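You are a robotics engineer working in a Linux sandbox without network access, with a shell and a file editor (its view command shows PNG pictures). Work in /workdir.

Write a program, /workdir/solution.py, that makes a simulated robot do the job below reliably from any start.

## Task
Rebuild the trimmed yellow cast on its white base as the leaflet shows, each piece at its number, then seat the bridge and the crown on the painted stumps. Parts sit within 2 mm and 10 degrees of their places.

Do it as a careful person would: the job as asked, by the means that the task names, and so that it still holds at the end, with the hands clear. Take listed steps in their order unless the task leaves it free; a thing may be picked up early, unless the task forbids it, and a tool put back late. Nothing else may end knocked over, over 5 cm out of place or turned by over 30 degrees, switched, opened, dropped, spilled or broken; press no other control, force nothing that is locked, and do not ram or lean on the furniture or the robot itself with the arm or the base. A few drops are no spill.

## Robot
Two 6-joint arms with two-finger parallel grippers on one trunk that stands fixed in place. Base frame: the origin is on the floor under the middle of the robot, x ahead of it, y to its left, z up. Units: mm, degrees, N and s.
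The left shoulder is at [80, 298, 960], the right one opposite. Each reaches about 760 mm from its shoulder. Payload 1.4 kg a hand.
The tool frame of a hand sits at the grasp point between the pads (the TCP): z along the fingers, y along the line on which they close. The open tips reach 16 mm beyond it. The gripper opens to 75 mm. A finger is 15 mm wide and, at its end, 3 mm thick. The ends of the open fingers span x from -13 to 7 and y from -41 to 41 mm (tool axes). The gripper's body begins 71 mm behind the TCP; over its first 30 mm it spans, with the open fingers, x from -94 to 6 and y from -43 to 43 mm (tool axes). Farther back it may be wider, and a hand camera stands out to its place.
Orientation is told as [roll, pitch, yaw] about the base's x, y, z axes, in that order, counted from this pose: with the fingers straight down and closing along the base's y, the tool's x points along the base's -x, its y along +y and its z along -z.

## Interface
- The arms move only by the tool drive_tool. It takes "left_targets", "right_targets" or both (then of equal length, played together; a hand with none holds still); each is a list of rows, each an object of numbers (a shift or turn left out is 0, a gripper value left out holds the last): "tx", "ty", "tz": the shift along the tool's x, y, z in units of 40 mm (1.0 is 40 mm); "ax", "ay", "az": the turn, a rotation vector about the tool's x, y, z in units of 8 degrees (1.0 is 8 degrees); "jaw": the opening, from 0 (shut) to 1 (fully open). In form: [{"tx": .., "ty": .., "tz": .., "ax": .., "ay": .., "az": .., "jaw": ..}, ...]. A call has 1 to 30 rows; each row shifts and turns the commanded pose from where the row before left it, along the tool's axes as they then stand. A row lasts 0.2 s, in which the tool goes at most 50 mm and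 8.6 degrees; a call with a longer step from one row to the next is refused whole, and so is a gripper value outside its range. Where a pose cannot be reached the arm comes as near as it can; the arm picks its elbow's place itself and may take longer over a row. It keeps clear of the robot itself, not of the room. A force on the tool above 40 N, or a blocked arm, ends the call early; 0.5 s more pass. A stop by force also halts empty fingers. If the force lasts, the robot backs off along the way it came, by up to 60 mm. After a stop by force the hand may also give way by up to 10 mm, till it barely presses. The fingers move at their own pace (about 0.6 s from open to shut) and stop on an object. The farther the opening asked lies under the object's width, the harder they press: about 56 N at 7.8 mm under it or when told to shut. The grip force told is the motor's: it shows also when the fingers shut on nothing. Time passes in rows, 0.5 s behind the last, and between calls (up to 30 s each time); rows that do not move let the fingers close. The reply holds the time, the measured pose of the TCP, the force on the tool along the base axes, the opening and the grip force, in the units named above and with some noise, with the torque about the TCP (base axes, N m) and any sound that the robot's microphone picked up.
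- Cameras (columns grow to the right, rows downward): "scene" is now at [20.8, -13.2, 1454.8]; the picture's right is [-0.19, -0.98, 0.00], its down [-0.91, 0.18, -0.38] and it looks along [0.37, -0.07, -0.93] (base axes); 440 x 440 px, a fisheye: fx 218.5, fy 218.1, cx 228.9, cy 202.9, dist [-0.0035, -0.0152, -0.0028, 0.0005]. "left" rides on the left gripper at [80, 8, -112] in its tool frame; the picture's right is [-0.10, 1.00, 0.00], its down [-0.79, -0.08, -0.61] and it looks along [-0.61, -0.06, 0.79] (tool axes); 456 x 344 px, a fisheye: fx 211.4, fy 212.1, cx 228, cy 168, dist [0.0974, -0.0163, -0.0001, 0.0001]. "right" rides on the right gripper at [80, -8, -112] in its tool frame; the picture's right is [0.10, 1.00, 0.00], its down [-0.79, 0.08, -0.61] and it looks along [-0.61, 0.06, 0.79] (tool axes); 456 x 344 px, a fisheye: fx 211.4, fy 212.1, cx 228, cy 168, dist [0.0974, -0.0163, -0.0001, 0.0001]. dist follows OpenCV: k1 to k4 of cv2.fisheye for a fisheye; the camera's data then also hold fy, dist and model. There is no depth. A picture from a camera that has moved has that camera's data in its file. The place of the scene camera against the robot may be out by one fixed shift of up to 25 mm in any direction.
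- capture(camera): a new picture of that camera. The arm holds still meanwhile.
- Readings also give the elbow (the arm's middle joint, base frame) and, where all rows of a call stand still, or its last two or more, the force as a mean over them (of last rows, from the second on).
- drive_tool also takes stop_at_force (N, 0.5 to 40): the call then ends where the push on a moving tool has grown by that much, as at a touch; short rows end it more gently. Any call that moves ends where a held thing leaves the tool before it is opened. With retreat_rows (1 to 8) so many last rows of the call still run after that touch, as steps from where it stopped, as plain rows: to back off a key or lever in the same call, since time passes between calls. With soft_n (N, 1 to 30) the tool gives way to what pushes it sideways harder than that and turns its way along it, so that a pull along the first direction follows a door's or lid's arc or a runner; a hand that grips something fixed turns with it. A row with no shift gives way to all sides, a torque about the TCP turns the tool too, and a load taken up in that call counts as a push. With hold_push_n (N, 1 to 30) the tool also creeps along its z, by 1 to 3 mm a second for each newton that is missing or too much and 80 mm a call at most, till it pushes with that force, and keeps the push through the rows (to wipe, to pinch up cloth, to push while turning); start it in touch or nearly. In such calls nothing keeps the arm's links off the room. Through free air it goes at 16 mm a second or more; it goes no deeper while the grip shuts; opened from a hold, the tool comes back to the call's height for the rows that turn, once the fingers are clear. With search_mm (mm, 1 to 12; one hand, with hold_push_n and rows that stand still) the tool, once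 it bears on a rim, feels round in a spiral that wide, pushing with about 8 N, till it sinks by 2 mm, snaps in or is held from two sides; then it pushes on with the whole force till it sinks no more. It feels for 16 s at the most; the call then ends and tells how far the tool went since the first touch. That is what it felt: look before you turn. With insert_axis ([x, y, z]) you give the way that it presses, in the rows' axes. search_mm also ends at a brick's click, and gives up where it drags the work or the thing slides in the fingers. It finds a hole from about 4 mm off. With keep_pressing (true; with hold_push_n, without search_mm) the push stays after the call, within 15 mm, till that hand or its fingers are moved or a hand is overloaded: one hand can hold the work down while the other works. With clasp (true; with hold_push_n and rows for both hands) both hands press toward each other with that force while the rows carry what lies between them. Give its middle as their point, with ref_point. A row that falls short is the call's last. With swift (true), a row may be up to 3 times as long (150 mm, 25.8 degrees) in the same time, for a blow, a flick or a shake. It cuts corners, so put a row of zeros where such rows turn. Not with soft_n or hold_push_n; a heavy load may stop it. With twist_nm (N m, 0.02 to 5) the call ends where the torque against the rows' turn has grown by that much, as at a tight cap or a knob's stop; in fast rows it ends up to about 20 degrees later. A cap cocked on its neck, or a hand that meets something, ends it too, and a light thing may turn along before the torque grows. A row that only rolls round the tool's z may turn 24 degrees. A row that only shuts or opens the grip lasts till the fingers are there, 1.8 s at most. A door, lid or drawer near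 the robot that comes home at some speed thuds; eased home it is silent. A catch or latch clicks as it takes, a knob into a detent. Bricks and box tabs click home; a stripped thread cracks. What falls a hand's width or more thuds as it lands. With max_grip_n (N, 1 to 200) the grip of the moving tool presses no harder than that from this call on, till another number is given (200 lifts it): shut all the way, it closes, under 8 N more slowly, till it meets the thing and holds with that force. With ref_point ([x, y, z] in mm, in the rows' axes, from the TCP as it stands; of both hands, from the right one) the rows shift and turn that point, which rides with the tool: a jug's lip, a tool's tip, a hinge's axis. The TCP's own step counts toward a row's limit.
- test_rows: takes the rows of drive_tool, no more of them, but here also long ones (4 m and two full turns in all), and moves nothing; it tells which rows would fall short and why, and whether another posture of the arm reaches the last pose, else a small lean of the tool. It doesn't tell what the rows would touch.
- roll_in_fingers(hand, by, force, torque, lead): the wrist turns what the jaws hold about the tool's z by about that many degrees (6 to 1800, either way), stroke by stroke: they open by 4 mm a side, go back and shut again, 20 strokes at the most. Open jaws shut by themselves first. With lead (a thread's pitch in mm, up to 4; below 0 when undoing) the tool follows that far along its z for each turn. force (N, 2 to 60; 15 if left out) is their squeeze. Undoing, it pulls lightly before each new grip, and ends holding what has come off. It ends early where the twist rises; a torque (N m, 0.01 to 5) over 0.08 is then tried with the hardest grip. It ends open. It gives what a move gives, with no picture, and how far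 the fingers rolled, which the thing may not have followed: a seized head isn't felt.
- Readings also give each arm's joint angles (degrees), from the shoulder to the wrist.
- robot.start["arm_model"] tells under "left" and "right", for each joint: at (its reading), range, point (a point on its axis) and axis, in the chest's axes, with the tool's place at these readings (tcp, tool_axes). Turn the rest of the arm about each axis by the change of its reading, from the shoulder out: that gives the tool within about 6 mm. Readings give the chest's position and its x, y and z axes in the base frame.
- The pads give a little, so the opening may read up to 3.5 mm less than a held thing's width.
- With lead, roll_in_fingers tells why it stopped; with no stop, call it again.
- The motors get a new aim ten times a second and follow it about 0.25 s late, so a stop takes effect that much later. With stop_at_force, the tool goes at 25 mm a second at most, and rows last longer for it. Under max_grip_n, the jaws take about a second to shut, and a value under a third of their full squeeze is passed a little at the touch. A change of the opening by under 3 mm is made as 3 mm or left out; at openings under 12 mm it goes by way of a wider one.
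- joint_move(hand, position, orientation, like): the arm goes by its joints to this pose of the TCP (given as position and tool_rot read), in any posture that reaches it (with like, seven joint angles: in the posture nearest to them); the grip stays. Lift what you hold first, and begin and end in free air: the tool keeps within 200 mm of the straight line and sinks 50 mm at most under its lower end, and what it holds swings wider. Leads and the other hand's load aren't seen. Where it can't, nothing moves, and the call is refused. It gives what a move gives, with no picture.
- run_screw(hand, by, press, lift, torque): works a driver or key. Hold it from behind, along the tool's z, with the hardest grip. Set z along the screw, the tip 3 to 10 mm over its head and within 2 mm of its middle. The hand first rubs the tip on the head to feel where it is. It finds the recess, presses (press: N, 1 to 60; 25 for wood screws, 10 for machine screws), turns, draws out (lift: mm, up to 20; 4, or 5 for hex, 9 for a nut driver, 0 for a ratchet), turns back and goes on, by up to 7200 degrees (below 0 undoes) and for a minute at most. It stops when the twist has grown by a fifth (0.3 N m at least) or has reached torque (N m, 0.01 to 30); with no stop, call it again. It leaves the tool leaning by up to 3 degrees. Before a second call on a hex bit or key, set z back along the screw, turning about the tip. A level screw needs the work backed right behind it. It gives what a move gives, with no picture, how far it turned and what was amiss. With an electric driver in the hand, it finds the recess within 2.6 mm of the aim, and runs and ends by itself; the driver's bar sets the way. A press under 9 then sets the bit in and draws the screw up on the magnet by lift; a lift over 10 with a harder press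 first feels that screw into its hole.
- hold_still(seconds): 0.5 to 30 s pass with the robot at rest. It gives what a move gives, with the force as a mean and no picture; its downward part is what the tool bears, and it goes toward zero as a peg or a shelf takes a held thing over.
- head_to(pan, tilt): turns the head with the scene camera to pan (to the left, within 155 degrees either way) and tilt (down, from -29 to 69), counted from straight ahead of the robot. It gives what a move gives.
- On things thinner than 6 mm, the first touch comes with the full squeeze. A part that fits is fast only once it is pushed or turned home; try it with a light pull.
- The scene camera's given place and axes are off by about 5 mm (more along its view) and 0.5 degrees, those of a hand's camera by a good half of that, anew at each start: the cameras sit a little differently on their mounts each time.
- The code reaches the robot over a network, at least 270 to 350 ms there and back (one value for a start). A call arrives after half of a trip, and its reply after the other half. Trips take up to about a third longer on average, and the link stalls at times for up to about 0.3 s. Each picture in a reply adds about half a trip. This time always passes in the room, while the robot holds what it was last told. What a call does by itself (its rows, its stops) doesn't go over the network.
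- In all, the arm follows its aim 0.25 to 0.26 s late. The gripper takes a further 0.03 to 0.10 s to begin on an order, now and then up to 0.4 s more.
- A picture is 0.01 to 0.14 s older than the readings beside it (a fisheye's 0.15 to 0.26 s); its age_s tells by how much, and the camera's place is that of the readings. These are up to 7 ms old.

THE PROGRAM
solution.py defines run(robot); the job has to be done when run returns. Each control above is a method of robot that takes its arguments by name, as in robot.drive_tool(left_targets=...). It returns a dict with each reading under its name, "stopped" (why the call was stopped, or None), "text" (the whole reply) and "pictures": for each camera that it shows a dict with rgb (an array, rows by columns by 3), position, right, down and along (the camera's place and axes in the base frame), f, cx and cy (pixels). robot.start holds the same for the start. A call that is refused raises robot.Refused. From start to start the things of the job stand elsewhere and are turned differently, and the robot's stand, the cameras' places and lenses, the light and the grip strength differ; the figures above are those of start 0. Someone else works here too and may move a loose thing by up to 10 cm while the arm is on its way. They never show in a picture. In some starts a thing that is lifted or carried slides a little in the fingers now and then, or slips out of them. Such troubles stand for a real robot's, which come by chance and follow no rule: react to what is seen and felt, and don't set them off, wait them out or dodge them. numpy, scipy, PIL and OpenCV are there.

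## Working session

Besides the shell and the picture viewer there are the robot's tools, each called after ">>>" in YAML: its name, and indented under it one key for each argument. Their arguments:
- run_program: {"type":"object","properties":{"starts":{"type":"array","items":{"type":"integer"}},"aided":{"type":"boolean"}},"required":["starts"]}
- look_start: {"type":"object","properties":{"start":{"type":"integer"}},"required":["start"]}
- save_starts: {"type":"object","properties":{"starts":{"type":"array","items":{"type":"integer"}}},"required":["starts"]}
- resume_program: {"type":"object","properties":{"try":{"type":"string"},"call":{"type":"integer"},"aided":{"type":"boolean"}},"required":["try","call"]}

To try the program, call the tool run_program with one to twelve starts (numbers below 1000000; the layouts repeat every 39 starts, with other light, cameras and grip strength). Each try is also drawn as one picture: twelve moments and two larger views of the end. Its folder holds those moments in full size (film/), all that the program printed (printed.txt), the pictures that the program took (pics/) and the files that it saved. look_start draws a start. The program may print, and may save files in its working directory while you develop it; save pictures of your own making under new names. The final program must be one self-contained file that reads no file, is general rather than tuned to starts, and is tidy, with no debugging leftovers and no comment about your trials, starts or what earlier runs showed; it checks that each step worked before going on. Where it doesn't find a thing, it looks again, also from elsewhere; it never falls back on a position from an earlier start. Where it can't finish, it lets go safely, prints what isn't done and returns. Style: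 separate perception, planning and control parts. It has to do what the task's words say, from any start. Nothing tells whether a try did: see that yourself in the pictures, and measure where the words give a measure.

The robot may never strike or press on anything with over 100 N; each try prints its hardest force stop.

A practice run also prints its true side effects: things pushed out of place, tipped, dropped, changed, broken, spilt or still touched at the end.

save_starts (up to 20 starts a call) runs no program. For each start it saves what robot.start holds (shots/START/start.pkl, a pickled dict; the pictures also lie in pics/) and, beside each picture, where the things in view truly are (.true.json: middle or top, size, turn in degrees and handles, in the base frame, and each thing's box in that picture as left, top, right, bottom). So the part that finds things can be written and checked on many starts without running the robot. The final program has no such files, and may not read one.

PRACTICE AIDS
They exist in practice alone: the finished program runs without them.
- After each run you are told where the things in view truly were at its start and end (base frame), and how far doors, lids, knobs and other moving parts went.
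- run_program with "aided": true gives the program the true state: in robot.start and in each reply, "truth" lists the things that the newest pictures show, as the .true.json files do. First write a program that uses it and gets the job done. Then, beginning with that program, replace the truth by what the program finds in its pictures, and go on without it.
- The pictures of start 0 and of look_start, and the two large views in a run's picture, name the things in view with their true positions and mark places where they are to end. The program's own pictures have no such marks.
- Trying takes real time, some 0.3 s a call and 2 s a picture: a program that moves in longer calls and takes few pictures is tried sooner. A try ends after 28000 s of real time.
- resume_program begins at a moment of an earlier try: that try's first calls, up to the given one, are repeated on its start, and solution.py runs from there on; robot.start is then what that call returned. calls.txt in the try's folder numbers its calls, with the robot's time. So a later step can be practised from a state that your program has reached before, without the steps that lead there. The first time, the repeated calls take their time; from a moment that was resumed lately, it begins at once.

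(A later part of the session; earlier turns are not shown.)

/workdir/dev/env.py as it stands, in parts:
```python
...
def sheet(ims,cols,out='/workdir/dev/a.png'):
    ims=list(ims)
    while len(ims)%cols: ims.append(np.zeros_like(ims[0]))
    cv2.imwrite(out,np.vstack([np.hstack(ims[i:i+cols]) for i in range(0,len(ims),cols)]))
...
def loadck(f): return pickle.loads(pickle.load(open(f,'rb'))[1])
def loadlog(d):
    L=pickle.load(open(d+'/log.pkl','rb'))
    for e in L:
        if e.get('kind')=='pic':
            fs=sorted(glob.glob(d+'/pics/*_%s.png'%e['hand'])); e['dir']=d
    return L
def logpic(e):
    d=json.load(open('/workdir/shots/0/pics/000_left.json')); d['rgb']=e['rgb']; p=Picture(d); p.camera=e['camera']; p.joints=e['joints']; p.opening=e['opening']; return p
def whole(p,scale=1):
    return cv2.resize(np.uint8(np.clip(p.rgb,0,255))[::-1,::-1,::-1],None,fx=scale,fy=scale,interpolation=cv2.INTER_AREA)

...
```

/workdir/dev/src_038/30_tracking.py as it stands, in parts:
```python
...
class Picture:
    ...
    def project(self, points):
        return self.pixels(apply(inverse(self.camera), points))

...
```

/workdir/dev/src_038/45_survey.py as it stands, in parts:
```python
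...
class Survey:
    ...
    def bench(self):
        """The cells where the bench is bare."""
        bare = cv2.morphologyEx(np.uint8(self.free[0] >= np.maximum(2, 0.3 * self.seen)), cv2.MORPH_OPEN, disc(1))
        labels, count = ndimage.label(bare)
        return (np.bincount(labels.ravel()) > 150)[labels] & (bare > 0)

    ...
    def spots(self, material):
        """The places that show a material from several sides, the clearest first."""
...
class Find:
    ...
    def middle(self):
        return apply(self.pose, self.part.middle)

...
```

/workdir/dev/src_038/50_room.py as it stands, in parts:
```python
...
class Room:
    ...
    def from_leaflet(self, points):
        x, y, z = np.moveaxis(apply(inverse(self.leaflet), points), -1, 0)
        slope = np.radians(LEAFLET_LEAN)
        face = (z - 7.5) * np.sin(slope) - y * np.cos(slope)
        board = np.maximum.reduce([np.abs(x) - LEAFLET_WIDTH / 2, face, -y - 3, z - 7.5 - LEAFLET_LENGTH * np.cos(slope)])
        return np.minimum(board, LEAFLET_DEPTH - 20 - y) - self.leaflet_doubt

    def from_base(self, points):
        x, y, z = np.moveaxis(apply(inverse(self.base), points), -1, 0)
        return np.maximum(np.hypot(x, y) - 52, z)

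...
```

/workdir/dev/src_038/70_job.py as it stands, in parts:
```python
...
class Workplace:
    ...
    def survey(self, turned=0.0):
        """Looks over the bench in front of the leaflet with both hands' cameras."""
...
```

```bash
cd /workdir && for s in 1 3 7 8; do echo == $s; cut -c1-200 runs/038_start$s/say.txt | grep -v '^[0-9]*$' | head -90; done
```

```text
== 1
111 CK 0
111 [('mol', 1.2, 90, ''), ('lon', 1.2, 90, ''), ('bri', 1.0, 0, 'R')] 7
128 pick red die right tilt -22 off 5.1 tries 3 [0.1 1.4 -1.] w 9.9 8.4 sc 0.73 sank [1.7 1.5 3.2]
131 slid [1.7 0.3 1.8 -0.7 -0.1 0.7]
138 put 0 1 [0.2 0.5 2.1 -0.2 0.3 -0.2] 0.7
166 pick red die right tilt 0 off 2.3 tries 4 [0.6 1.3 1.7] w 9.9 8.9 sc 1.11 sank [-0.6 -0.2 2.4]
184 in  [2.3 -4.2 9.9] [-0.6 -0.6 0.5] P[-0.7 -0.6 -0.] P[-0.6 -0.7 -0.] aim [-0.1 0.3 10.] h -0.1 [-0.6 0. 0.]
191 check [0.2 -0.7 -0.4 0.1] 1.45
191 CK 1
191 survey anew
267 survey anew
323 survey anew
405 cpu 81 t None
== 3
109 CK 0
109 [('mol', 1.4, 90, '')] 9
123 pick red die right tilt 15 off 1.9 tries 1 [-1. -0.8 -0.3] w 9.9 8.8 sc 0.81 sank [0.7 0.3 1.5]
144 in  [-1.5 -2.8 10.4] [1.4 -0. 10.2] [0.1 -1. 2.2] P[-0.2 -0.8 0.4] P[0.1 -0.8 0.5] aim [-0.1 0.3 10.4] h 0.0 [0.3 0.9 1.]
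151 check [0.1 0. 0.2 0.5] 1.41
151 CK 1
163 pick gap piece left tilt 15 off 1.6 tries 0 [0.3 -0.9 1.] w 14.0 13.3 sc 1.11 sank [-0.1 0.1 -0.5]
182 in  [4. -3.1 10.7] [-0.4 -0.9 5.3] P[0.2 -0.6 3.] P[0.2 -0.3 1.6] aim [0.3 -0.1 10.7] h 0.7 [1.2 2.4 0.7]
189 check [-0. 0.7 0.3 0.1] 1.53
189 CK 2
209 pick blue die left tilt -15 off -1.0 tries 4 [0.6 1. 0.] w 14.0 13.3 sc 1.34 sank [-1.3 0.5 -1.2]
220 put 0 2 [2.3 0.8 0.5 -0. -0.2 0.3] -0.8
237 pick blue die left tilt 15 off 0.5 tries 0 [-0.2 -0.3 0.5] w 14.0 13.3 sc 0.87 sank [-0.6 0.4 -0.6]
256 in  [3.2 -2.5 11.4] [-0.5 -0.5 6.] P[0.2 0.2 2.2] P[0.1 0.1 1.7] aim [0.5 -0.1 11.3] h 0.2 [0.9 2.2 1.]
263 check [-0.1 0. -0.1 0.7] 1.28
263 CK 3
278 pick short front piece left tilt -22 off 3.1 tries 2 [-0.3 0.5 0.6] w 14.8 13.8 sc 1.33 sank [0.6 -0.5 -0.1]
298 in  [2.6 -4.3 11.8] [-2.7 -1.4 5.3] P[-2.2 -1. 1.9] P[-2.1 -1. 1.7] aim [-1.7 -0.3 11.5] h -0.0 [0.2 1.7 -0.3]
305 check [0.3 0.7 0. -0.6] 1.51
305 CK 4
327 pick long front piece right tilt 0 off -0.2 tries 4 [1.5 0.8 1.7] w 16.6 16.2 sc 1.28 sank [0.5 0.1 0.6]
338 put 2 1 [2.7 0.9 1.3 0.1 0.1 0.2] 0.4
364 pick long front piece right tilt -22 off 1.2 tries 4 [1.2 0.2 1.9] w 15.0 14.6 sc 1.32 sank [0.2 0. 1.5]
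382 in  [2.7 -4.9 10.6] [-0.9 -0.8 3.8] P[-0.8 -0.4 0.6] P[-0.9 -0.5 0.6] aim [-0.9 -0.1 10.6] h -0.2 [1.5 0.4 0.1]
389 check [-0.2 1.1 0.2 1.1] 1.43
389 CK 5
404 pick green die right tilt 0 off 0.6 tries 2 [1. 0.7 0.1] w 14.0 13.3 sc 0.96 sank [0.9 0.1 1.5]
414 put 0 1 [-0.7 0.3 2.1 0. 0.2 0.1] 0.6
436 pick green die right tilt -22 off 1.8 tries 2 [-0. 0.3 0.5] w 14.0 13.3 sc 1.31 sank [0.7 0.3 1.9]
454 in  [1.8 -3.2 10.1] [0.7 -0. 3.5] P[0.5 -0.5 0.6] P[0.7 -0.1 -0.1] aim [-0.7 -0.1 10.2] h -0.2 [0.3 -0.1 0.1]
461 check [0.4 0.8 1.9 0.2] 1.24
461 CK 6
751 cpu 158 t None
== 7
99 via ready
99 via ready
99 via ready
99 via ready
99 via ready
99 via ready
99 via ready
99 via ready
99 via ready
99 via ready
99 via ready
99 via ready
99 via ready
99 via ready
99 via ready
99 via ready
99 via ready
99 via ready
99 CK 0
99 [('mol', 1.5, 90, '')] 8
99 via ready
100 via ready
101 via ready
102 via ready
103 via ready
104 via ready
105 via ready
106 via ready
107 via ready
108 via ready
109 via ready
110 via ready
111 via ready
112 via ready
112 cpu 53 t 319.0
== 8
109 CK 0
109 [('mol', 1.3, 90, ''), ('bri', 1.0, 0, 'R'), ('cro', 0.9, 0, 'R')] 9
127 pick red die left tilt -22 off 2.7 tries 1 [0.3 -1.3 -0.8] w 9.9 8.7 sc 1.36 sank [-0.1 0.1 -0.1]
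147 in  [0.3 -2.4 10.4] [-0.1 0.2 2.9] P[-0.1 0. 0.4] P[0.1 -0. 0.4] aim [0.1 0.7 10.4] h -0.1 [1.2 -0.2 0.9]
154 check [0.1 0.1 0.6 0.2] 1.23
154 CK 1
169 pick gap piece left tilt 0 off 0.6 tries 2 [0.2 0.3 1.2] w 14.0 13.3 sc 1.26 sank [1.3 -0.3 1.5]
179 put 0 1 [1. -0.5 1.4 0. -0. -0.1] -0.5
197 pick gap piece left tilt -22 off 0.7 tries 0 [-0.1 0.9 -0.1] w 14.0 13.1 sc 1.40 sank [-1. 0.4 0.1]
219 in  [3.3 -2.8 10.] [0.5 -0.7 7.2] P[-0.5 0.2 0.] P[-0.6 0.2 0.1] aim [0.5 -0.1 10.1] h 0.0 [0.2 0.5 -0.]
226 check [-0.1 0.2 0.1 0.2] 1.5
226 CK 2
239 pick blue die left tilt -22 off 2.7 tries 1 [0.4 0.8 0.5] w 14.0 13.1 sc 1.23 sank [0.7 -0.5 0.8]
261 in  [2.7 -2.8 9.2] [-0.4 -1. 6.5] P[-1.1 0.1 3.6] P[-0.7 -0.5 3.5] aim [0.1 0.1 9.5] h 3.9 [-1.7 1.6 -2.]
268 check [-0.2 -0.1 0.3 -0.1] 1.27
268 CK 3
283 pick short front piece left tilt 0 off 0.7 tries 2 [-0.1 0. 0.3] w 15.3 14.7 sc 1.18 sank [0.1 -0.1 -0.2]
294 put 2 2 [-0.1 -1.6 2.9 -0.1 0.1 0.] -0.6
312 pick short front piece left tilt -15 off 1.4 tries 0 [-0.4 0.9 0.9] w 15.6 14.7 sc 1.42 sank [0.1 0.1 -0.]
330 in  [1.4 -4.2 9.9] [0.1 -0.1 7.2] P[0.8 -0.2 0.9] P[0.6 -0.2 0.9] aim [0.5 0.1 10.1] h 0.6 [0.7 0.7 -0.7]
337 check [-0.1 -0.5 -0.3 0.3] 1.44
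337 CK 4
355 pick long front piece right tilt -22 off 0.6 tries 1 [0.9 0.2 0.8] w 15.0 14.5 sc 1.29 sank [0.3 0.2 1.6]
367 put 2 3 [-0.4 1.3 1.9 -0. 0.1 -0.2] 0.6
391 pick long front piece left tilt 0 off 2.0 tries 3 [0.3 0.7 -0.8] w 15.5 14.5 sc 1.28 sank [-0.3 0.3 1.8]
410 in  [2.4 -4.5 10.2] [0.7 -0.8 5.7] P[0.4 -0.2 0.4] P[0.3 -0.5 0.6] aim [-0.3 -0.1 10.3] h 0.2 [-0.2 0.1 -0.4]
417 check [-0.3 0.1 1.2 -0.5] 1.49
417 CK 5
430 pick green die left tilt 0 off 2.8 tries 1 [0.2 -0.2 0.1] w 14.0 13.1 sc 1.18 sank [0.1 0.2 0.1]
444 slid [-0.2 -0.2 4.1 -0.7 1. 0.7]
454 in  [2.7 -4. 8.7] [-0.9 -0.1 2.3] P[-1.6 0.3 -0.5] P[-1.9 -0. -1.6] aim [-0.5 0.1 8.8] h -0.1 [0. 1.1 1.4]
461 check [0. -0.2 0.2 0.9] 1.14
461 CK 6
472 pick molar piece left tilt 7 off 2.4 tries 0 [1.2 -1.1 0.2] w 14.0 13.3 sc 1.07 sank [0. -0. -0.2]
483 put 90 2 [-1.4 1.1 2.3 0.1 0.1 0.1] 0.1
500 pick molar piece left tilt 37 off 3.7 tries 0 [0.2 0.7 0.3] w 14.0 12.9 sc 1.09 sank [0.6 -0.8 0.8]
510 put 0 1 [-0.2 -0.1 1.5 -0.1 -0.3 -0.2] 0.2
533 pick molar piece left tilt -7 off 2.2 tries 0 [1. 1.4 0.6] w 14.0 13.3 sc 1.37 sank [-0.6 0.5 -0.6]
551 in  [3.1 -2.8 9.3] [0.6 -0.8 4.3] P[0.8 0.1 0.4] P[0.7 -0.3 -0.3] aim [0.1 0.1 9.5] h 0.1 [0.1 0.1 1.7]
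558 check [-0.6 -0.1 0.3 0.3] 1.15
558 CK 7
560 review red d 0.6 0.51
562 check [-0. 0. 0.1 -0.1] 1.23
562 review gap p -0.8 0.8
564 check [-0.3 0.8 -0.1 0.4] 1.43
564 review blue  -0.4 0.85
566 check [-0.3 0.1 -0.1 -0.6] 1.23
583 pick bridge left tilt 7 off 1.1 tries 1 [-0.1 0.3 0.8] w 10.4 9.7 sc 0.64 sank [0.1 -0.1 0.2]
593 put 0 1 [0.7 -1.2 3.9 -0.1 -0.1 -0.3] -0.3
613 pick bridge left tilt -15 off 1.7 tries 1 [0.3 0.1 0.4] w 10.4 9.9 sc 1.27 sank [-0.3 0.3 0.1]
633 in  [1.6 -1.8 4.3] [0.7 0.7 0.2] P[-0.2 0.6 -0.8] P[0. 0.6 -0.7] aim [0.3 -0.1 4.5] h -0.4 [1.1 0.3 -1.3]
640 check [-0.1 -0.1 0.6 -0.2] 1.09
640 CK 8
664 pick crown right tilt -38 off 0.6 tries 4 [0.2 -0.5 -0.9] w 9.7 8.5 sc 0.70 sank [-0.2 -0.1 1.4]
675 put 0 2 [1. 1.1 3.3 -0.2 0.1 0.2] -0.4
693 pick crown left tilt 0 off 2.1 tries 0 [0.8 -0.7 0.6] w 10.1 9.0 sc 1.19 sank [-0.4 0.3 0.8]
705 slid [0.7 -0.6 2.2 -0.1 0.1 -0.4]
711 in  [-0.7 -1.5 3.8] [-0.9 -0.9 -0.8] P[-1.1 -0.6 -0.7] P[-0.9 -0.7 -0.8] aim [-0.3 0.1 3.9] h 0.2 [0.2 -0.6 0.3]
718 check [0.2 0.1 -0.1 -0.] 1.22
718 CK 9
725 cpu 146 t 1515.9
```

View /workdir/runs/038_start1/film.png

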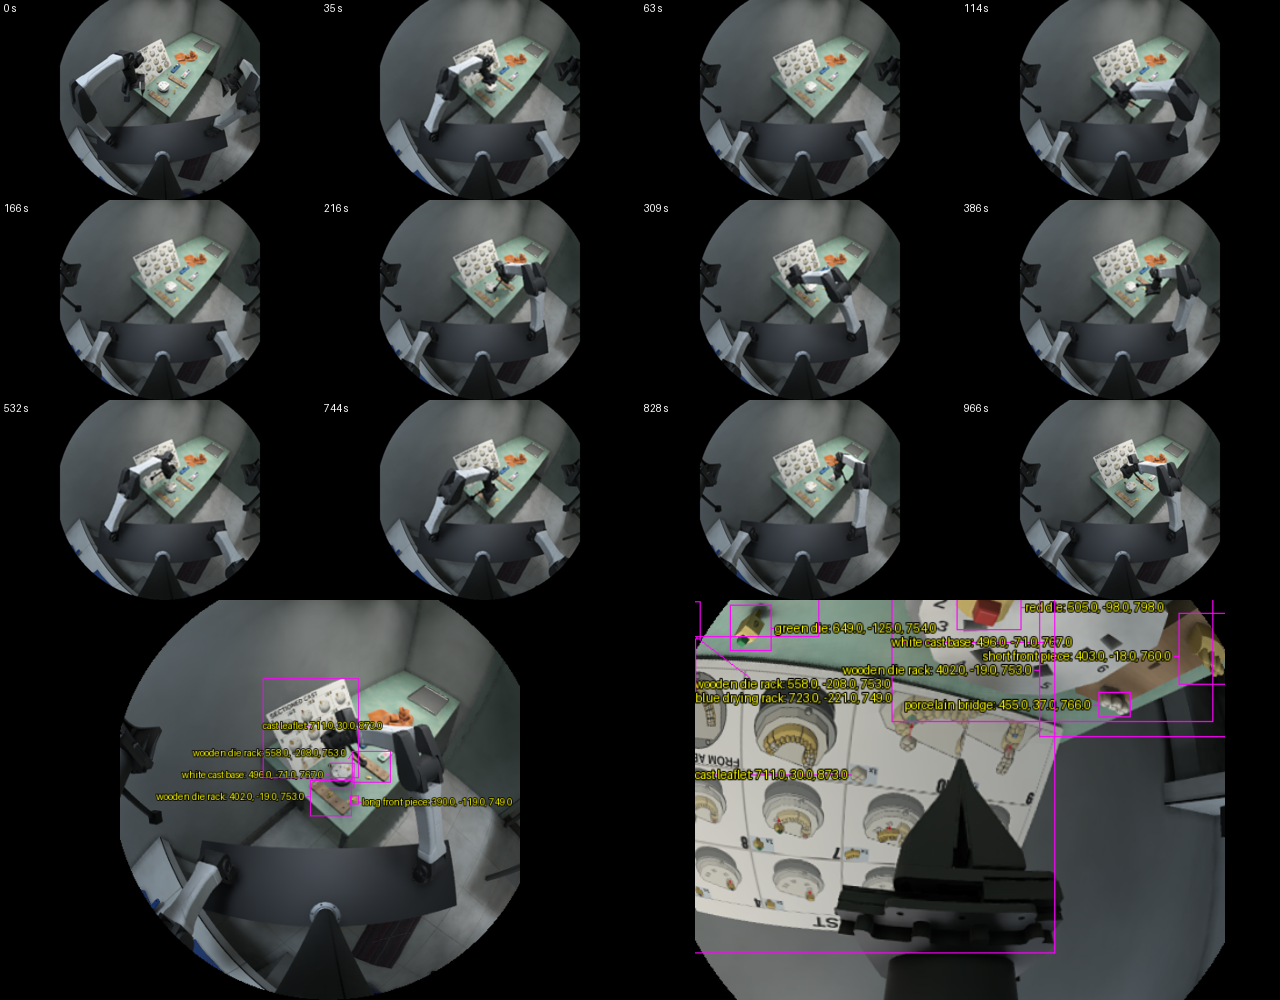

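```bash
cd /workdir && cat src/55_routes.py src/45_survey.py
```

```text
# ======================================================================================
# Planning: routes, and places to look from.
# ======================================================================================

def upright_tool(yaw, pitch, roll=0.0):
    """A stack of tool poses at the origin, turned from fingers-down by angles in degrees."""
    yaw, pitch, roll = np.radians(np.broadcast_arrays(yaw, pitch, roll))
    poses = np.tile(np.eye(4), yaw.shape + (1, 1))
    poses[..., :3, :3] = rotations(2, yaw) @ rotations(1, pitch) @ rotations(0, roll) @ FINGERS_DOWN[:3, :3]
    return poses


def viewpoints(calibration, room, target, distances, aims, opening, slack=20.0):
    """The reachable, clear tool poses that show the target at those distances and aims.

    An aim is the angle from the tool's z toward the fingers, as seen from the camera.
    Returns their joints, and the cameras' places.
    """
    outward = np.degrees(np.arctan2(*(target - calibration.kinematics.root)[1::-1]))
    yaw, pitch, roll, distance, aim = (a.ravel() for a in np.meshgrid(
        outward + np.arange(-110, 111, 20), np.arange(-66, 13, 11), (-22, 0, 22), distances, np.radians(aims)))
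    poses = upright_tool(yaw, pitch, roll)
    in_tool = calibration.mount[:3, 3] + distance[:, None] * np.c_[-np.sin(aim), 0 * aim, np.cos(aim)]
    poses[:, :3, 3] = target - np.einsum("nij,nj->ni", poses[:, :3, :3], in_tool)
    joints = calibration.joints_for(poses)
    keep = (calibration.kinematics.margin(joints) > 5) & (poses[:, 2, 3] > BENCH + 54)
    poses, joints = poses[keep], joints[keep]
    keep = np.minimum(*room.clearance(poses, opening)) > slack
    return joints[keep], (poses[keep] @ calibration.mount)[:, :3, 3]


def posture_toward(calibration, room, target, distances, cost, slack):
    """The posture that shows a target from near by, and from the side that costs least, or None."""
    joints, cameras = viewpoints(calibration, room, target, distances, (5, 14), 0, slack)
    if not len(joints):
        return None
    return joints[np.argmin(cost(unit(cameras - target)) + np.linalg.norm(cameras - target, axis=1) / 250
                            + np.abs(joints[:, 4:] - [90, 0]).sum(1) / 1200)]


def calibration_posture(calibration, room, opening, tried, near):
    """A posture that shows the base: from afar a plain one, from near the one that is most unlike the others."""
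    target = room.base[:3, 3]
    for distances in ((115, 150), (150, 190), (190, 240))[0 if near else 1:]:
        joints, cameras = viewpoints(calibration, room, target, distances, (10, 16), opening, 15 if near else 35)
        steep = unit(cameras - target)[:, 2]
        joints, steep = joints[steep > 0.6], steep[steep > 0.6]
        if len(joints) > 20:
            break
    if not len(joints):
        raise Trouble("an arm cannot look at the base")
    weights = [2, 1, 1, 1.5, 1.5, 1]
    unlike = np.min([np.linalg.norm((joints - other) * weights, axis=1) for other in tried or [0]], 0)
    plain = 100 * steep - np.abs(joints[:, 4:] - [90, 0]).sum(1)
    return joints[np.argmax(unlike if near else np.minimum(unlike, 40) * 3 + plain)]


def route(calibration, room, start, goal, opening, load=None):
    """Waypoints of joints from start to goal that keep clear of the room, or None."""
    ends = calibration.tool(np.array([start, goal]))
    needed = np.minimum(15.0, np.minimum(*room.clearance(ends, opening, load=load)) - 1.5)

    def lowest(poses):
        return carried(poses, finger_points(opening) if load is None else load)[..., 2].min(-1)

    def raised(pose, rise, back):
        away = -room.leaflet[:3, 1] * back + [0, 0, rise]
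        for drawn_in in (0, 25, 50, 90):
            joints = calibration.joints_for(shift(*(away - drawn_in * unit((pose[:3, 3] - calibration.kinematics.root) * [1, 1, 0]))) @ pose)
            if calibration.kinematics.margin(joints) > 0:
                break
        return joints

    def stretch(a, b, straight):
        joints = np.linspace(a, b, int(np.abs(b - a).max() / 2.5) + 2)
        if straight:
            poses = calibration.tool(joints)
            poses[:, :3, 3] = np.linspace(poses[0, :3, 3], poses[-1, :3, 3], len(poses))
            joints = calibration.joints_for(poses)
        return joints[1:]

    lifts = [(0, 0), (22, 0), (45, 0), (80, 20), (130, 60), (60, 80), (190, 120)]
    for first, last in sorted(itertools.product(lifts, lifts), key=lambda pair: np.sum(pair)):
        up, over = raised(ends[0], *first), raised(ends[1], *last)
        for straight in (True, False) if load is not None else (False, True):
            path = np.vstack([stretch(start, up, False), stretch(up, over, straight), stretch(over, goal, False)])
            if calibration.kinematics.margin(path).min() < min(0, calibration.kinematics.margin(np.array([start, goal])).min()) - 1:
                continue
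            poses = calibration.tool(path)
            from_ends = np.linalg.norm(poses[:, None, :3, 3] - ends[:, :3, 3], axis=2)
            aside = np.linalg.norm(poses[:, None, :2, 3] - ends[:, :2, 3], axis=2)
            if (lowest(poses) < np.minimum((lowest(ends) - 2 + 0.3 * aside).min(1), BENCH + 44)).any():
                continue
            if (np.minimum(*room.clearance(poses, opening, load=load)) > np.minimum(needed + 0.15 * from_ends, 20).min(1)).all():
                return path
    return None


# ======================================================================================
# Perception: the survey of the bench, and telling which part lies how.
# ======================================================================================

CELL = 3.0
GRID = level_grid((490, 0), (390, 540), CELL, BENCH)
CLUTTER = 58.0


def cell_of(points):
    index = np.round((points[..., :2] - GRID[0, 0, :2]) / CELL).astype(int)
    return np.clip(index[..., 0], 0, GRID.shape[0] - 1), np.clip(index[..., 1], 0, GRID.shape[1] - 1)


def disc(radius):
    size = 2 * int(round(radius)) + 1
    return cv2.getStructuringElement(cv2.MORPH_ELLIPSE, (size, size))


def white_gains(picture, base):
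    """The gains that make the top of the base neutral."""
    points = apply(base, level_grid((0, 0), 28, 2, 0))
    colours = picture.sample(picture.project(points)).reshape(-1, 3)
    colours = colours[(colours.min(1) > 45) & (colours.max(1) < 250)]
    return np.median(colours / colours[:, 1:2], 0) / np.exp([0.01, 0, -0.02]) if len(colours) > 100 else np.ones(3)


class Survey:
    """Gathers what pictures tell of each cell of the bench: how low it is free, and its colour."""

    LEVELS = np.array([0, 8, RACK_TOP, 24, 34, 46])
    RANGE = 340.0
    # Where parts are sought: their material, and the height of their middle on the bench or in a rack.
    LAYERS = (("yellow", 6.0), ("yellow", 17.0), ("porcelain", 4.5), ("porcelain", 26.0))

    def __init__(self):
        self.free = np.zeros((len(self.LEVELS),) + GRID.shape[:2], np.uint8)
        self.wood, self.seen = np.zeros((2,) + GRID.shape[:2], np.uint8)
        self.cleared = np.full(GRID.shape[:2], CLUTTER)
        self.ayes, self.noes = np.zeros((2, len(self.LAYERS)) + GRID.shape[:2], np.uint8)

    def add(self, picture):
        def at(height, mask):
            points = GRID + [0, 0, height]
            near = np.linalg.norm(points - picture.camera[:3, 3], axis=2) < self.RANGE
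            pixels = picture.project(points[near])
            whole = np.round(pixels[picture.covers(pixels)]).astype(int)
            near[near] = picture.covers(pixels)
            values = np.zeros(near.shape + mask.shape[2:], np.uint8)
            values[near] = mask[whole[:, 1], whole[:, 0]]
            return values

        masks = {name: np.uint8(picture.map_of(name) > 0.45) for name in ("bench", "wood", "yellow", "porcelain")}
        green = picture.rgb[..., 1]
        masks["bench"] &= green > max(50, 0.55 * np.percentile(np.r_[0, green[masks["bench"] > 0]], 80))
        bench, ground = cv2.erode(masks["bench"], disc(1)), cv2.erode(masks["bench"] | masks["wood"], disc(1))
        self.free += np.maximum.accumulate([at(level, ground if level >= RACK_TOP else bench) for level in self.LEVELS])
        self.wood += at(RACK_TOP, masks["wood"])
        self.seen += at(0, np.uint8(green > 30))
        masks["porcelain"] &= picture.rgb.min(2) > 40
        for layer, (material, height) in enumerate(self.LAYERS):
            mask = ndimage.grey_opening(masks[material], 2)
            votes = at(height, np.dstack([cv2.dilate(mask, disc(1)), ground & (1 - cv2.dilate(mask, disc(3)))]))
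            self.ayes[layer] += votes[..., 0]
            self.noes[layer] += votes[..., 1]

    def forget(self, middle, radius):
        """Drops what was seen of parts near a point."""
        near = np.linalg.norm(GRID[..., :2] - middle[:2], axis=2) < radius
        self.ayes[:, near] = self.noes[:, near] = 0

    def bench(self):
        """The cells where the bench is bare."""
        bare = cv2.morphologyEx(np.uint8(self.free[0] >= np.maximum(2, 0.3 * self.seen)), cv2.MORPH_OPEN, disc(1))
        labels, count = ndimage.label(bare)
        return (np.bincount(labels.ravel()) > 150)[labels] & (bare > 0)

    def racks(self):
        """The cells of the wooden racks, with what stands on them."""
        wood = cv2.morphologyEx(np.uint8((self.wood >= 2) & (self.free[0] <= self.wood // 3)), cv2.MORPH_OPEN, disc(2))
        labels, count = ndimage.label(cv2.morphologyEx(wood, cv2.MORPH_CLOSE, disc(7)) & np.uint8(self.free[0] <= 2 + self.wood // 3))
        return ndimage.binary_fill_holes((np.bincount(labels.ravel()) > 150)[labels] & (labels > 0))

    def extent(self):
        """The cells within the outline of the bench, as far as it was seen."""
        cells = np.zeros(GRID.shape[:2], np.uint8)
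        if self.bench().any():
            cv2.fillConvexPoly(cells, cv2.convexHull(np.argwhere(self.bench())[:, ::-1].astype(np.int32)), 1)
        return cv2.dilate(cells, disc(1)) > 0

    def heights(self):
        """An upper bound of how high things stand in each cell; nothing stands beside the bench."""
        heights = np.r_[self.LEVELS, CLUTTER][(self.free < 2).sum(0)]
        heights[self.racks()] = RACK_TOP
        return np.where(cv2.erode(np.uint8(self.extent()), disc(4)) | ~self.bench().any(), heights, 0)

    def spots(self, material):
        """The places that show a material from several sides, the clearest first."""
        layers = [k for k, layer in enumerate(self.LAYERS) if layer[0] == material]
        ayes, noes = self.ayes[layers].astype(np.float32), self.noes[layers].astype(np.float32)
        scores = ndimage.gaussian_filter((ayes - noes) / (ayes + noes + 1.5), (0, 0.8, 0.8)) * self.extent()
        if material == "porcelain":
            around = np.float32(disc(8)) - np.pad(disc(5), 3)
            scores[0] *= cv2.filter2D(np.float32(self.bench() | self.racks()), -1, around / around.sum()) > 0.7
            scores[1] *= cv2.erode(np.uint8(self.racks()), disc(2))
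        score, spots = scores.max(0), []
        while score.max() > 0.25 and len(spots) < 20:
            cell = np.unravel_index(score.argmax(), score.shape)
            spots.append(GRID[cell] + [0, 0, self.LAYERS[layers[scores[(slice(None), *cell)].argmax()]][1]])
            score[np.linalg.norm(GRID - GRID[cell], axis=2) < 16] = 0
        return spots

    def rack_heading(self, point):
        """The heading of the rack under a point, whose y runs along it toward that point, or None."""
        labels = ndimage.label(self.racks())[0]
        cells = GRID[(labels == labels[cell_of(point)]) & (labels > 0)]
        if len(cells) * CELL ** 2 < 0.4 * np.prod(RACK_SIZE):
            return None
        middle, size, angle = cv2.minAreaRect(np.float32(cells[:, :2]))
        angle += 90 * (size[0] > size[1])
        return angle + 180 * (turn("z", angle)[:2, 1] @ (point[:2] - middle) < 0)


# The surfaces that cannot be told from a part's material by their colour.
ALIKE = {"yellow": ("yellow", "red", "green", "blue"), "porcelain": ("porcelain", "white", "hidden")}


def colour_map(picture, material):
    """How far each pixel looks like a part of that material, its painted stump included."""
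    return np.max([picture.map_of(colour) for colour in (ALIKE[material] if material == "yellow" else [material])], 0)


class Patch:
    """What a view shows of a material around a point, squared to the line of sight, to match outlines with."""

    STEP, HALF = 0.7, 36

    def __init__(self, view, material, point, reach):
        self.eye, self.point, self.margin = view.camera[:3, 3], point, int(reach / self.STEP)
        self.distance, along = np.linalg.norm(point - self.eye), unit(point - self.eye)
        across = unit(np.cross(along, view.camera[:3, 1]))
        self.axes = np.array([across, np.cross(along, across), along])
        cells = np.arange(-self.HALF - self.margin, self.HALF + self.margin + 1) * self.STEP
        points = point + np.dstack(np.meshgrid(cells, cells)) @ self.axes[:2]
        pixels = view.picture.pixels(apply(inverse(view.camera), points))
        depth, known, _ = (a.reshape(pixels.shape[:2]) for a in view.meets(view.others, pixels.reshape(-1, 2)))
        telling = view.picture.covers(pixels) & (depth > self.distance - 8) & ~np.isin(known, ALIKE[material])
        telling &= view.gloom(view.picture.sample(pixels)) < 0.5
        colour = view.picture.sample(pixels, colour_map(view.picture, material))
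        self.gains = np.float32(np.clip(4 * (colour - 0.35), -1, 1) * telling)
        self.penalty = 0.15 * ((np.mgrid[-self.margin:self.margin + 1, -self.margin:self.margin + 1] * self.STEP) ** 2).sum(0)

    def match(self, lumps):
        """The area (square mm) that convex lumps explain where they fit best, and the shift to there."""
        middle, mask = middle_of(np.vstack(lumps)), np.zeros((2 * self.HALF + 1,) * 2, np.uint8)
        aside = (self.point - middle) @ self.axes[:2].T @ self.axes[:2]
        for points in lumps:
            local = (points + aside - self.eye) @ self.axes.T
            cells = local[:, :2] / local[:, 2:] * self.distance / self.STEP + self.HALF
            cv2.fillConvexPoly(mask, cv2.convexHull(np.int32(16 * cells)), 1, shift=4)
        scores = cv2.matchTemplate(self.gains, np.float32(mask), cv2.TM_CCORR) * self.STEP ** 2 - self.penalty
        row, column = np.unravel_index(scores.argmax(), scores.shape)
        move = (np.array([column, row]) - self.margin) * self.STEP @ self.axes[:2]
        return scores[row, column], aside + move * ((middle - self.eye) @ self.axes[2]) / self.distance


def number_contrast(view, pose, side):
    """How much darker than its face the number's place shows on the outer (-1) or inner (1) face, or None."""
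    normal = side * pose[:3, 1]
    if normal @ unit(view.camera[:3, 3] - pose[:3, 3]) < 0.4:
        return None
    points = apply(inverse(view.camera) @ pose @ shift(0, 7 * side, 5) @ turn("x", 90), level_grid((0, 0), (1.8, 2.7), 0.3, 0))
    red = view.picture.sample(view.picture.pixels(points))[..., 0]
    return 1 - np.percentile(red, 12) / max(np.percentile(red, 88), 1)


def agreement(part, fit, views):
    """How well a fitted part explains the views: by its edges, its area, its stump's colour and its number."""
    overlaps, stump, numbers = [], [], []
    for view, pose in zip(views, fit.poses):
        corners = view.picture.pixels(apply(inverse(view.camera) @ pose, part.hull))
        grid = np.moveaxis(np.mgrid[tuple(slice(int(low) - 8, int(high) + 9) for low, high in zip(corners.min(0), corners.max(0)))], 0, -1)
        _, material, index = (a.reshape(grid.shape[:2]) for a in view.meets([(part.shape, pose)] + view.others, grid.reshape(-1, 2)))
        drawn = (index >= 0) & view.picture.covers(grid)
        near = (cv2.dilate(np.uint8(drawn), disc(8)) > 0) & (drawn | ~np.isin(material, ALIKE[part.material])) & view.picture.covers(grid)
        seen = near & (view.picture.sample(grid, colour_map(view.picture, part.material)) > 0.35)
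        drawn &= seen | (view.gloom(view.picture.sample(grid)) < 0.5)
        overlaps.append((drawn & seen).sum() / ((drawn | seen).sum() + 1))
        for colour in ("red", "green", "blue"):
            painted = (seen if part in PIECES else drawn) & (view.picture.sample(grid, view.picture.map_of(colour)) > 0.4)
            due = drawn & (material == colour)
            stump.append([(painted & due).sum(), (painted | due).sum()])
        if part in PIECES:
            contrasts = [(side, number_contrast(view, pose, side)) for side in (-1, 1)]
            numbers += [-side * np.clip(contrast - 0.2, -0.15, 0.15) for side, contrast in contrasts if contrast is not None]
    matched, due = np.sum(stump + [[10, 10]], 0)
    return np.mean(overlaps) + 0.5 * fit.support + 0.3 * (matched / due - 1) + np.sum(numbers) / max(1, len(numbers))


@dataclass
class Find:
    """A part as it was found, in a rack or not, with the height of the surface that bears it, if one does."""
    part: Part
    pose: np.ndarray
    racked: bool = False
    floor: float = BENCH
    score: float = 0.0

    @property
    def middle(self):
        return apply(self.pose, self.part.middle)

    def lumps(self):
        """The convex lumps of it that can show."""
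        return [apply(self.pose, points) for points in self.part.shape.parts if not self.racked or points[:, 2].min() > -1]

    def seen_in(self, view):
        """That view, with the rack as one more body that hides things."""
        return replace(view, others=view.others + [(self.part.rack, self.pose)] * self.racked)

    def moved_to(self, pose, score=0.0):
        """The find at a fitted pose, put back on what bears it."""
        if self.racked or (self.floor is not None and lean(self.pose) < 1):
            pose = shift(*pose[:2, 3], self.pose[2, 3]) @ turn("z", heading(pose))
        elif self.floor is not None:
            rest = max(self.part.rests, key=lambda rest: rest[2, :3] @ pose[2, :3])
            if self.part in PIECES and rest[2, :3] @ pose[2, :3] > np.cos(np.radians(10)):
                pose = turned_to(pose, turn("z", heading(pose @ inverse(rest))) @ rest, self.part.middle)
            pose = shift(0, 0, self.floor - apply(pose, self.part.hull)[:, 2].min()) @ pose
        return Find(self.part, pose, self.racked, self.floor, score)

    def raised(self, rise):
        return Find(self.part, shift(0, 0, rise) @ self.pose, self.racked, self.floor + rise, self.score)


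def level_shift(views, point, moves, damping):
    """The level shift of a point that agrees best with those that the views show across their lines of sight."""
    sights = [unit(point - view.camera[:3, 3]) for view in views]
    rows = np.vstack([(np.eye(3) - np.outer(sight, sight))[:, :2] for sight in sights])
    return np.r_[np.linalg.solve(rows.T @ rows + damping * np.eye(2), rows.T @ np.concatenate(moves)), 0]


def refit(guess, views, patches, across, up, tilt, yaw):
    """Fits a find anew, from where its outline matches the views' colours; it may be off by those spreads."""
    moves = np.array([patch.match(guess.lumps())[1] for patch in patches])
    step = level_shift(views, guess.middle, moves, (up ** 2 + 0.5) / across ** 2)
    start = guess.moved_to(shift(*step) @ guess.pose)
    sights = unit([start.middle - view.camera[:3, 3] for view in views])
    rest = moves - step - ((moves - step) * sights).sum(1, keepdims=True) * sights
    views = [start.seen_in(view) for view in views]
    prior = information((across, across, up), (tilt, tilt, yaw))
    fit = fit_shape(guess.part.shape, start.pose, prior, views, (4, 3, 2), guess.pose, rest)
    discord = np.mean([np.sum((pose - fit.pose)[:3, 3] ** 2) for pose in fit.poses])
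    return guess.moved_to(fit.pose, agreement(guess.part, fit, views) - 0.003 * discord), fit


def identify(parts, views, point, racked, floor, yaws):
    """Which of the parts, all of one material, lies at a point and how: the likely finds, the best first."""
    patches = [Patch(view, parts[0].material, point, 13) for view in views]
    guesses = []
    for part in parts:
        for rest in [shift(0, 0, part.racked - RACK_TOP - part.foot) @ part.upright] if racked else part.rests:
            finds = [Find(part, shift(*point[:2], floor) @ turn("z", yaw) @ rest, racked, floor) for yaw in yaws]
            area = np.array([sum(patch.match(find.lumps())[0] for patch in patches) for find in finds])
            best = (area >= np.maximum(np.roll(area, 1), np.roll(area, -1))) | (len(yaws) < 8)
            guesses += [(area[k], finds[k]) for k in np.flatnonzero(best & (area > 15 * len(views)))]
    guesses = sorted(guesses, key=lambda item: -item[0])[:8 + 2 * len(parts)]
    tilt, yaw = (2, 4) if parts[0] in PIECES else (8, 1)
    finds = [refit(guess, views, patches, 7, 1.0, tilt if lean(guess.pose) > 1 else 0.4, yaw if len(yaws) < 8 else 15)[0]
             for _, guess in guesses]
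    return sorted(finds, key=lambda find: -find.score)


def lies_otherwise(find, view):
    """Whether a view is explained much better by another way of lying than the find's."""
    rivals = [] if find.racked else identify([find.part], [view], find.middle, False, find.floor, range(0, 360, 15))
    return any(rival.score > find.score + 0.08 and abs(rival.pose[2, :3] @ find.pose[2, :3]) < 0.7 for rival in rivals)
```

```bash
cd /workdir && cat > dev/t_surv.py <<'E'
exec(open("dev/env.py").read())
run=sys.argv[1]; w,=loadck('runs/%s/ck_%s.pkl'%(run,sys.argv[2] if len(sys.argv)>2 else 0)); L=loadlog('runs/'+run)
tr={}
for e in L:
    for t in e.get('truth') or []: tr.setdefault(t['name'],t)
for n,t in tr.items():
    if any(k in n for k in('die','piece','porc','base')): print(n,t['centre'],t.get('yaw'),t.get('tilt'))
r=w.room
print({p.name:(f.middle.round(),round(f.score,2)) for p,f in r.loose.items()})
for e in L:
    if e['kind']=='spots': print(e['call'],[(m[0],s.round().tolist()) for m,s in e['spots']])
    if e['kind']=='examine' and e['call']<int(sys.argv[3] if len(sys.argv)>3 else 130): print(' ',e['call'],e['point'].round(),e['count'],[(n,round(s,2)) for n,_,s in e['finds'][:3]])
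print('all yellow',[(s.round().tolist(),round(float(r.from_base(s)),1),round(float(r.from_leaflet(s)+r.leaflet_doubt),1)) for s in r.survey.spots('yellow')])
s=r.survey
im=np.dstack([np.uint8(r.heights/58*255),np.uint8(s.bench())*120,np.uint8(np.clip(s.ayes[0].astype(int)*30,0,255))])
im=cv2.resize(im[::-1,::-1],None,fx=3,fy=3,interpolation=0)
cv2.imwrite('dev/a.png',im)
E
python dev/t_surv.py 038_start1
```

```text
white cast base [496.0, -71.0, 767.0] 134.0 0
red die [491.0, 61.0, 754.0] -30.0 0
gap piece [553.0, -23.0, 751.0] -43.0 0
short front piece [403.0, -18.0, 760.0] -44.0 0
green die [649.0, -125.0, 754.0] -105.0 0
porcelain bridge [455.0, 37.0, 766.0] -44.0 0
wooden die rack [402.0, -19.0, 753.0] -44.0 0
long front piece [390.0, -119.0, 749.0] 10.0 92
molar piece [498.0, -192.0, 745.0] -9.0 90
porcelain crown [584.0, -181.0, 766.0] -45.0 0
blue die [381.0, -97.0, 743.0] 43.0 90
{'green die': (array([ 653., -123.,  754.]), np.float64(1.32)), 'short front piece': (array([403., -17., 761.]), np.float64(1.47)), 'molar piece': (array([ 500., -192.,  745.]), np.float64(1.17)), 'red die': (array([492.,  63., 754.]), np.float64(1.26)), 'long front piece': (array([ 391., -118.,  749.]), np.float64(1.23)), 'crown': (array([ 588., -180.,  766.]), np.float64(1.09)), 'bridge': (array([456.,  40., 766.]), np.float64(0.98))}
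62 [('y', [649.0, -126.0, 757.0]), ('y', [406.0, -21.0, 757.0]), ('y', [499.0, -192.0, 746.0]), ('y', [556.0, -24.0, 757.0]), ('y', [490.0, 57.0, 757.0]), ('y', [388.0, -99.0, 757.0]), ('y', [451.0, -156.0, 757.0]), ('y', [394.0, -9.0, 757.0]), ('y', [436.0, -162.0, 757.0]), ('y', [667.0, -129.0, 746.0]), ('y', [496.0, 72.0, 746.0]), ('y', [493.0, -177.0, 757.0]), ('y', [442.0, -177.0, 746.0]), ('y', [457.0, -171.0, 746.0]), ('y', [538.0, -21.0, 757.0]), ('p', [589.0, -183.0, 766.0]), ('p', [463.0, 33.0, 766.0]), ('p', [451.0, 45.0, 766.0]), ('p', [622.0, -150.0, 766.0]), ('p', [448.0, -3.0, 744.0]), ('p', [484.0, 27.0, 744.0]), ('p', [532.0, -243.0, 766.0]), ('p', [511.0, -264.0, 766.0]), ('p', [571.0, -162.0, 744.0]), ('p', [463.0, 57.0, 744.0]), ('p', [565.0, -213.0, 766.0]), ('p', [598.0, -135.0, 744.0]), ('p', [553.0, -225.0, 766.0]), ('p', [448.0, 63.0, 744.0]), ('p', [583.0, -150.0, 744.0]), ('p', [559.0, -174.0, 744.0]), ('p', [580.0, -198.0, 766.0]), ('p', [616.0, -165.0, 766.0]), ('p', [433.0, 6.0, 744.0]), ('p', [370.0, -87.0, 744.0])]
  65 [ 649. -126.  757.] 0 [('blue die', np.float64(0.93)), ('red die', np.float64(0.9)), ('blue die', np.float64(0.87))]
  67 [ 652. -125.  754.] 1 [('green die', np.float64(1.32)), ('gap piece', np.float64(1.03)), ('red die', np.float64(0.99))]
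  69 [406. -21. 757.] 0 [('short front piece', np.float64(1.46)), ('long front piece', np.float64(0.98)), ('molar piece', np.float64(0.88))]
  72 [403. -16. 761.] 1 [('short front piece', np.float64(1.47)), ('long front piece', np.float64(1.21)), ('long front piece', np.float64(0.9))]
  75 [ 499. -192.  746.] 0 [('molar piece', np.float64(1.24)), ('gap piece', np.float64(1.17)), ('molar piece', np.float64(1.06))]
  77 [ 499. -191.  748.] 1 [('molar piece', np.float64(1.17)), ('gap piece', np.float64(1.09)), ('red die', np.float64(0.91))]
  79 [556. -24. 757.] 0 [('gap piece', np.float64(1.08)), ('gap piece', np.float64(1.08)), ('gap piece', np.float64(1.07))]
  81 [563. -26. 745.] 1 [('blue die', np.float64(0.33)), ('blue die', np.float64(0.25)), ('blue die', np.float64(0.08))]
  83 [490.  57. 757.] 0 [('red die', np.float64(0.99)), ('red die', np.float64(0.98)), ('red die', np.float64(0.98))]
  85 [494.  62. 754.] 1 [('red die', np.float64(1.26)), ('red die', np.float64(0.99)), ('red die', np.float64(0.93))]
  87 [388. -99. 757.] 0 [('long front piece', np.float64(0.95)), ('long front piece', np.float64(0.94)), ('long front piece', np.float64(0.93))]
  90 [ 387. -116.  756.] 1 [('long front piece', np.float64(1.23)), ('long front piece', np.float64(1.12)), ('long front piece', np.float64(1.02))]
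  92 [ 451. -156.  757.] 0 []
  94 [ 436. -162.  757.] 0 []
  96 [ 442. -177.  746.] 0 []
  98 [ 457. -171.  746.] 0 []
  100 [538. -21. 757.] 0 [('gap piece', np.float64(1.25)), ('gap piece', np.float64(1.16)), ('gap piece', np.float64(1.11))]
  102 [551. -23. 751.] 1 []
  105 [ 589. -183.  766.] 0 [('crown', np.float64(1.05))]
  107 [ 585. -181.  766.] 1 [('crown', np.float64(1.09))]
  109 [463.  33. 766.] 0 [('bridge', np.float64(1.0)), ('bridge', np.float64(0.97)), ('bridge', np.float64(0.95))]
  111 [457.  40. 766.] 1 [('bridge', np.float64(0.98)), ('bridge', np.float64(0.86)), ('bridge', np.float64(0.85))]
243 [('y', [406.0, -21.0, 757.0]), ('y', [391.0, -117.0, 746.0]), ('y', [382.0, -96.0, 746.0]), ('y', [502.0, -189.0, 746.0]), ('y', [652.0, -126.0, 757.0]), ('y', [406.0, -123.0, 746.0]), ('y', [553.0, -24.0, 757.0]), ('y', [385.0, -132.0, 746.0]), ('y', [394.0, -9.0, 757.0]), ('y', [496.0, -204.0, 746.0]), ('y', [376.0, -111.0, 757.0]), ('p', [451.0, 42.0, 766.0]), ('p', [463.0, 30.0, 766.0]), ('p', [586.0, -183.0, 766.0]), ('p', [334.0, -72.0, 766.0]), ('p', [484.0, 30.0, 744.0]), ('p', [454.0, -3.0, 744.0]), ('p', [505.0, -273.0, 766.0]), ('p', [457.0, 57.0, 744.0]), ('p', [418.0, -42.0, 744.0]), ('p', [340.0, -57.0, 744.0]), ('p', [469.0, 45.0, 744.0]), ('p', [379.0, -87.0, 744.0]), ('p', [361.0, -99.0, 744.0]), ('p', [502.0, -189.0, 744.0]), ('p', [349.0, -87.0, 766.0]), ('p', [559.0, -21.0, 744.0]), ('p', [565.0, -165.0, 744.0]), ('p', [466.0, 9.0, 744.0]), ('p', [577.0, -153.0, 744.0]), ('p', [391.0, 6.0, 744.0])]
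263 [('y', [556.0, -24.0, 757.0]), ('p', [463.0, 33.0, 766.0]), ('p', [448.0, 57.0, 744.0]), ('p', [538.0, -138.0, 744.0]), ('p', [439.0, -15.0, 744.0]), ('p', [544.0, -123.0, 744.0]), ('p', [448.0, 39.0, 766.0]), ('p', [463.0, 63.0, 744.0]), ('p', [451.0, -3.0, 744.0])]
319 [('y', [406.0, -21.0, 757.0]), ('y', [388.0, -117.0, 746.0]), ('y', [382.0, -99.0, 746.0]), ('y', [502.0, -192.0, 746.0]), ('y', [403.0, -123.0, 746.0]), ('y', [652.0, -126.0, 757.0]), ('y', [553.0, -24.0, 757.0]), ('y', [382.0, -132.0, 746.0]), ('y', [394.0, -9.0, 757.0]), ('p', [463.0, 33.0, 766.0]), ('p', [448.0, 42.0, 766.0]), ('p', [586.0, -183.0, 766.0]), ('p', [556.0, -30.0, 744.0]), ('p', [334.0, -72.0, 766.0]), ('p', [454.0, -3.0, 744.0]), ('p', [484.0, 27.0, 744.0]), ('p', [457.0, 57.0, 744.0]), ('p', [472.0, 48.0, 744.0]), ('p', [505.0, -276.0, 766.0]), ('p', [361.0, -96.0, 744.0]), ('p', [412.0, -48.0, 744.0]), ('p', [502.0, -186.0, 744.0]), ('p', [340.0, -57.0, 744.0]), ('p', [349.0, -84.0, 766.0]), ('p', [379.0, -87.0, 744.0]), ('p', [424.0, -36.0, 744.0]), ('p', [442.0, -15.0, 744.0]), ('p', [568.0, -162.0, 744.0]), ('p', [349.0, -42.0, 744.0])]
401 [('y', [400.0, -15.0, 757.0]), ('y', [394.0, -117.0, 746.0]), ('y', [382.0, -96.0, 746.0]), ('y', [379.0, -123.0, 746.0]), ('y', [502.0, -189.0, 746.0]), ('y', [556.0, -24.0, 757.0]), ('y', [649.0, -126.0, 757.0]), ('y', [412.0, -27.0, 757.0]), ('y', [406.0, -129.0, 746.0]), ('y', [496.0, -204.0, 746.0]), ('y', [391.0, -135.0, 746.0]), ('p', [451.0, 45.0, 766.0]), ('p', [463.0, 33.0, 766.0]), ('p', [589.0, -183.0, 766.0]), ('p', [484.0, 27.0, 744.0]), ('p', [472.0, 51.0, 744.0]), ('p', [505.0, -273.0, 766.0]), ('p', [457.0, 0.0, 744.0]), ('p', [415.0, -42.0, 744.0]), ('p', [457.0, 60.0, 744.0]), ('p', [616.0, -159.0, 766.0]), ('p', [406.0,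 -123.0, 744.0]), ('p', [382.0, -3.0, 744.0]), ('p', [352.0, -87.0, 766.0]), ('p', [475.0, 12.0, 744.0]), ('p', [502.0, -183.0, 744.0]), ('p', [538.0, -240.0, 766.0]), ('p', [601.0, -132.0, 744.0]), ('p', [379.0, -84.0, 744.0]), ('p', [439.0, -15.0, 744.0]), ('p', [577.0, -159.0, 744.0])]
all yellow [([652.0, -126.0, 757.0], 111.6, 50.9), ([499.0, -189.0, 746.0], 66.4, 205.7), ([556.0, -24.0, 757.0], 22.4, 52.5), ([406.0, -21.0, 757.0], 52.6, 160.7), ([493.0, 63.0, 757.0], 81.7, 41.9), ([388.0, -99.0, 757.0], 61.7, 226.7), ([394.0, -9.0, 757.0], 68.9, 161.5), ([802.0, -132.0, 757.0], 258.1, -29.9), ([520.0, 108.0, 746.0], 128.0, -7.2), ([787.0, -138.0, 757.0], 244.7, -28.3), ([778.0, -111.0, 757.0], 230.8, -38.3), ([796.0, -117.0, 757.0], 249.5, -45.0), ([733.0, -6.0, 757.0], 191.7, -71.0), ([772.0, -129.0, 757.0], 228.1, -23.9), ([703.0, -96.0, 746.0], 154.5, -4.7), ([808.0, -150.0, 757.0], 267.9, -12.5), ([784.0, -96.0, 757.0], 235.1, -50.9), ([397.0, 9.0, 746.0], 76.7, 147.1), ([490.0, -174.0, 757.0], 51.7, 202.2), ([505.0, -204.0, 746.0], 81.5, 211.4)]
```

```bash
cd /workdir && ls runs/038_start1/pics | head -8; ls runs/038_start1/pics | wc -l; cat > dev/t_ex.py <<'E'
exec(open("dev/env.py").read())
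run=sys.argv[1]; lo,hi=int(sys.argv[2]),int(sys.argv[3]); L=loadlog('runs/'+run); ims=[]
for e in L:
    if e['kind']=='examine' and lo<=e['call']<=hi:
        rgb,cam,op,tool=e['views'][0]
        p=logpic(dict(rgb=rgb,camera=cam,joints=None,opening=op))
        im=whole(p); uv=p.project(e['point'][None])[0]; cv2.circle(im,(int(456-uv[0]),int(344-uv[1])),22,(0,0,255),1)
        cv2.putText(im,'%d %s'%(e['call'],[(n[:4],round(float(s),2)) for n,_,s in e['finds'][:2]]),(3,13),0,.42,(0,255,255),1,cv2.LINE_AA)
        ims.append(im)
sheet(ims[:9],3)
E
python dev/t_ex.py 038_start1 79 102
```

```text
000_left.json
000_left.png
000_right.json
000_right.png
000_scene.json
000_scene.png
008_scene.json
008_scene.png
362
```

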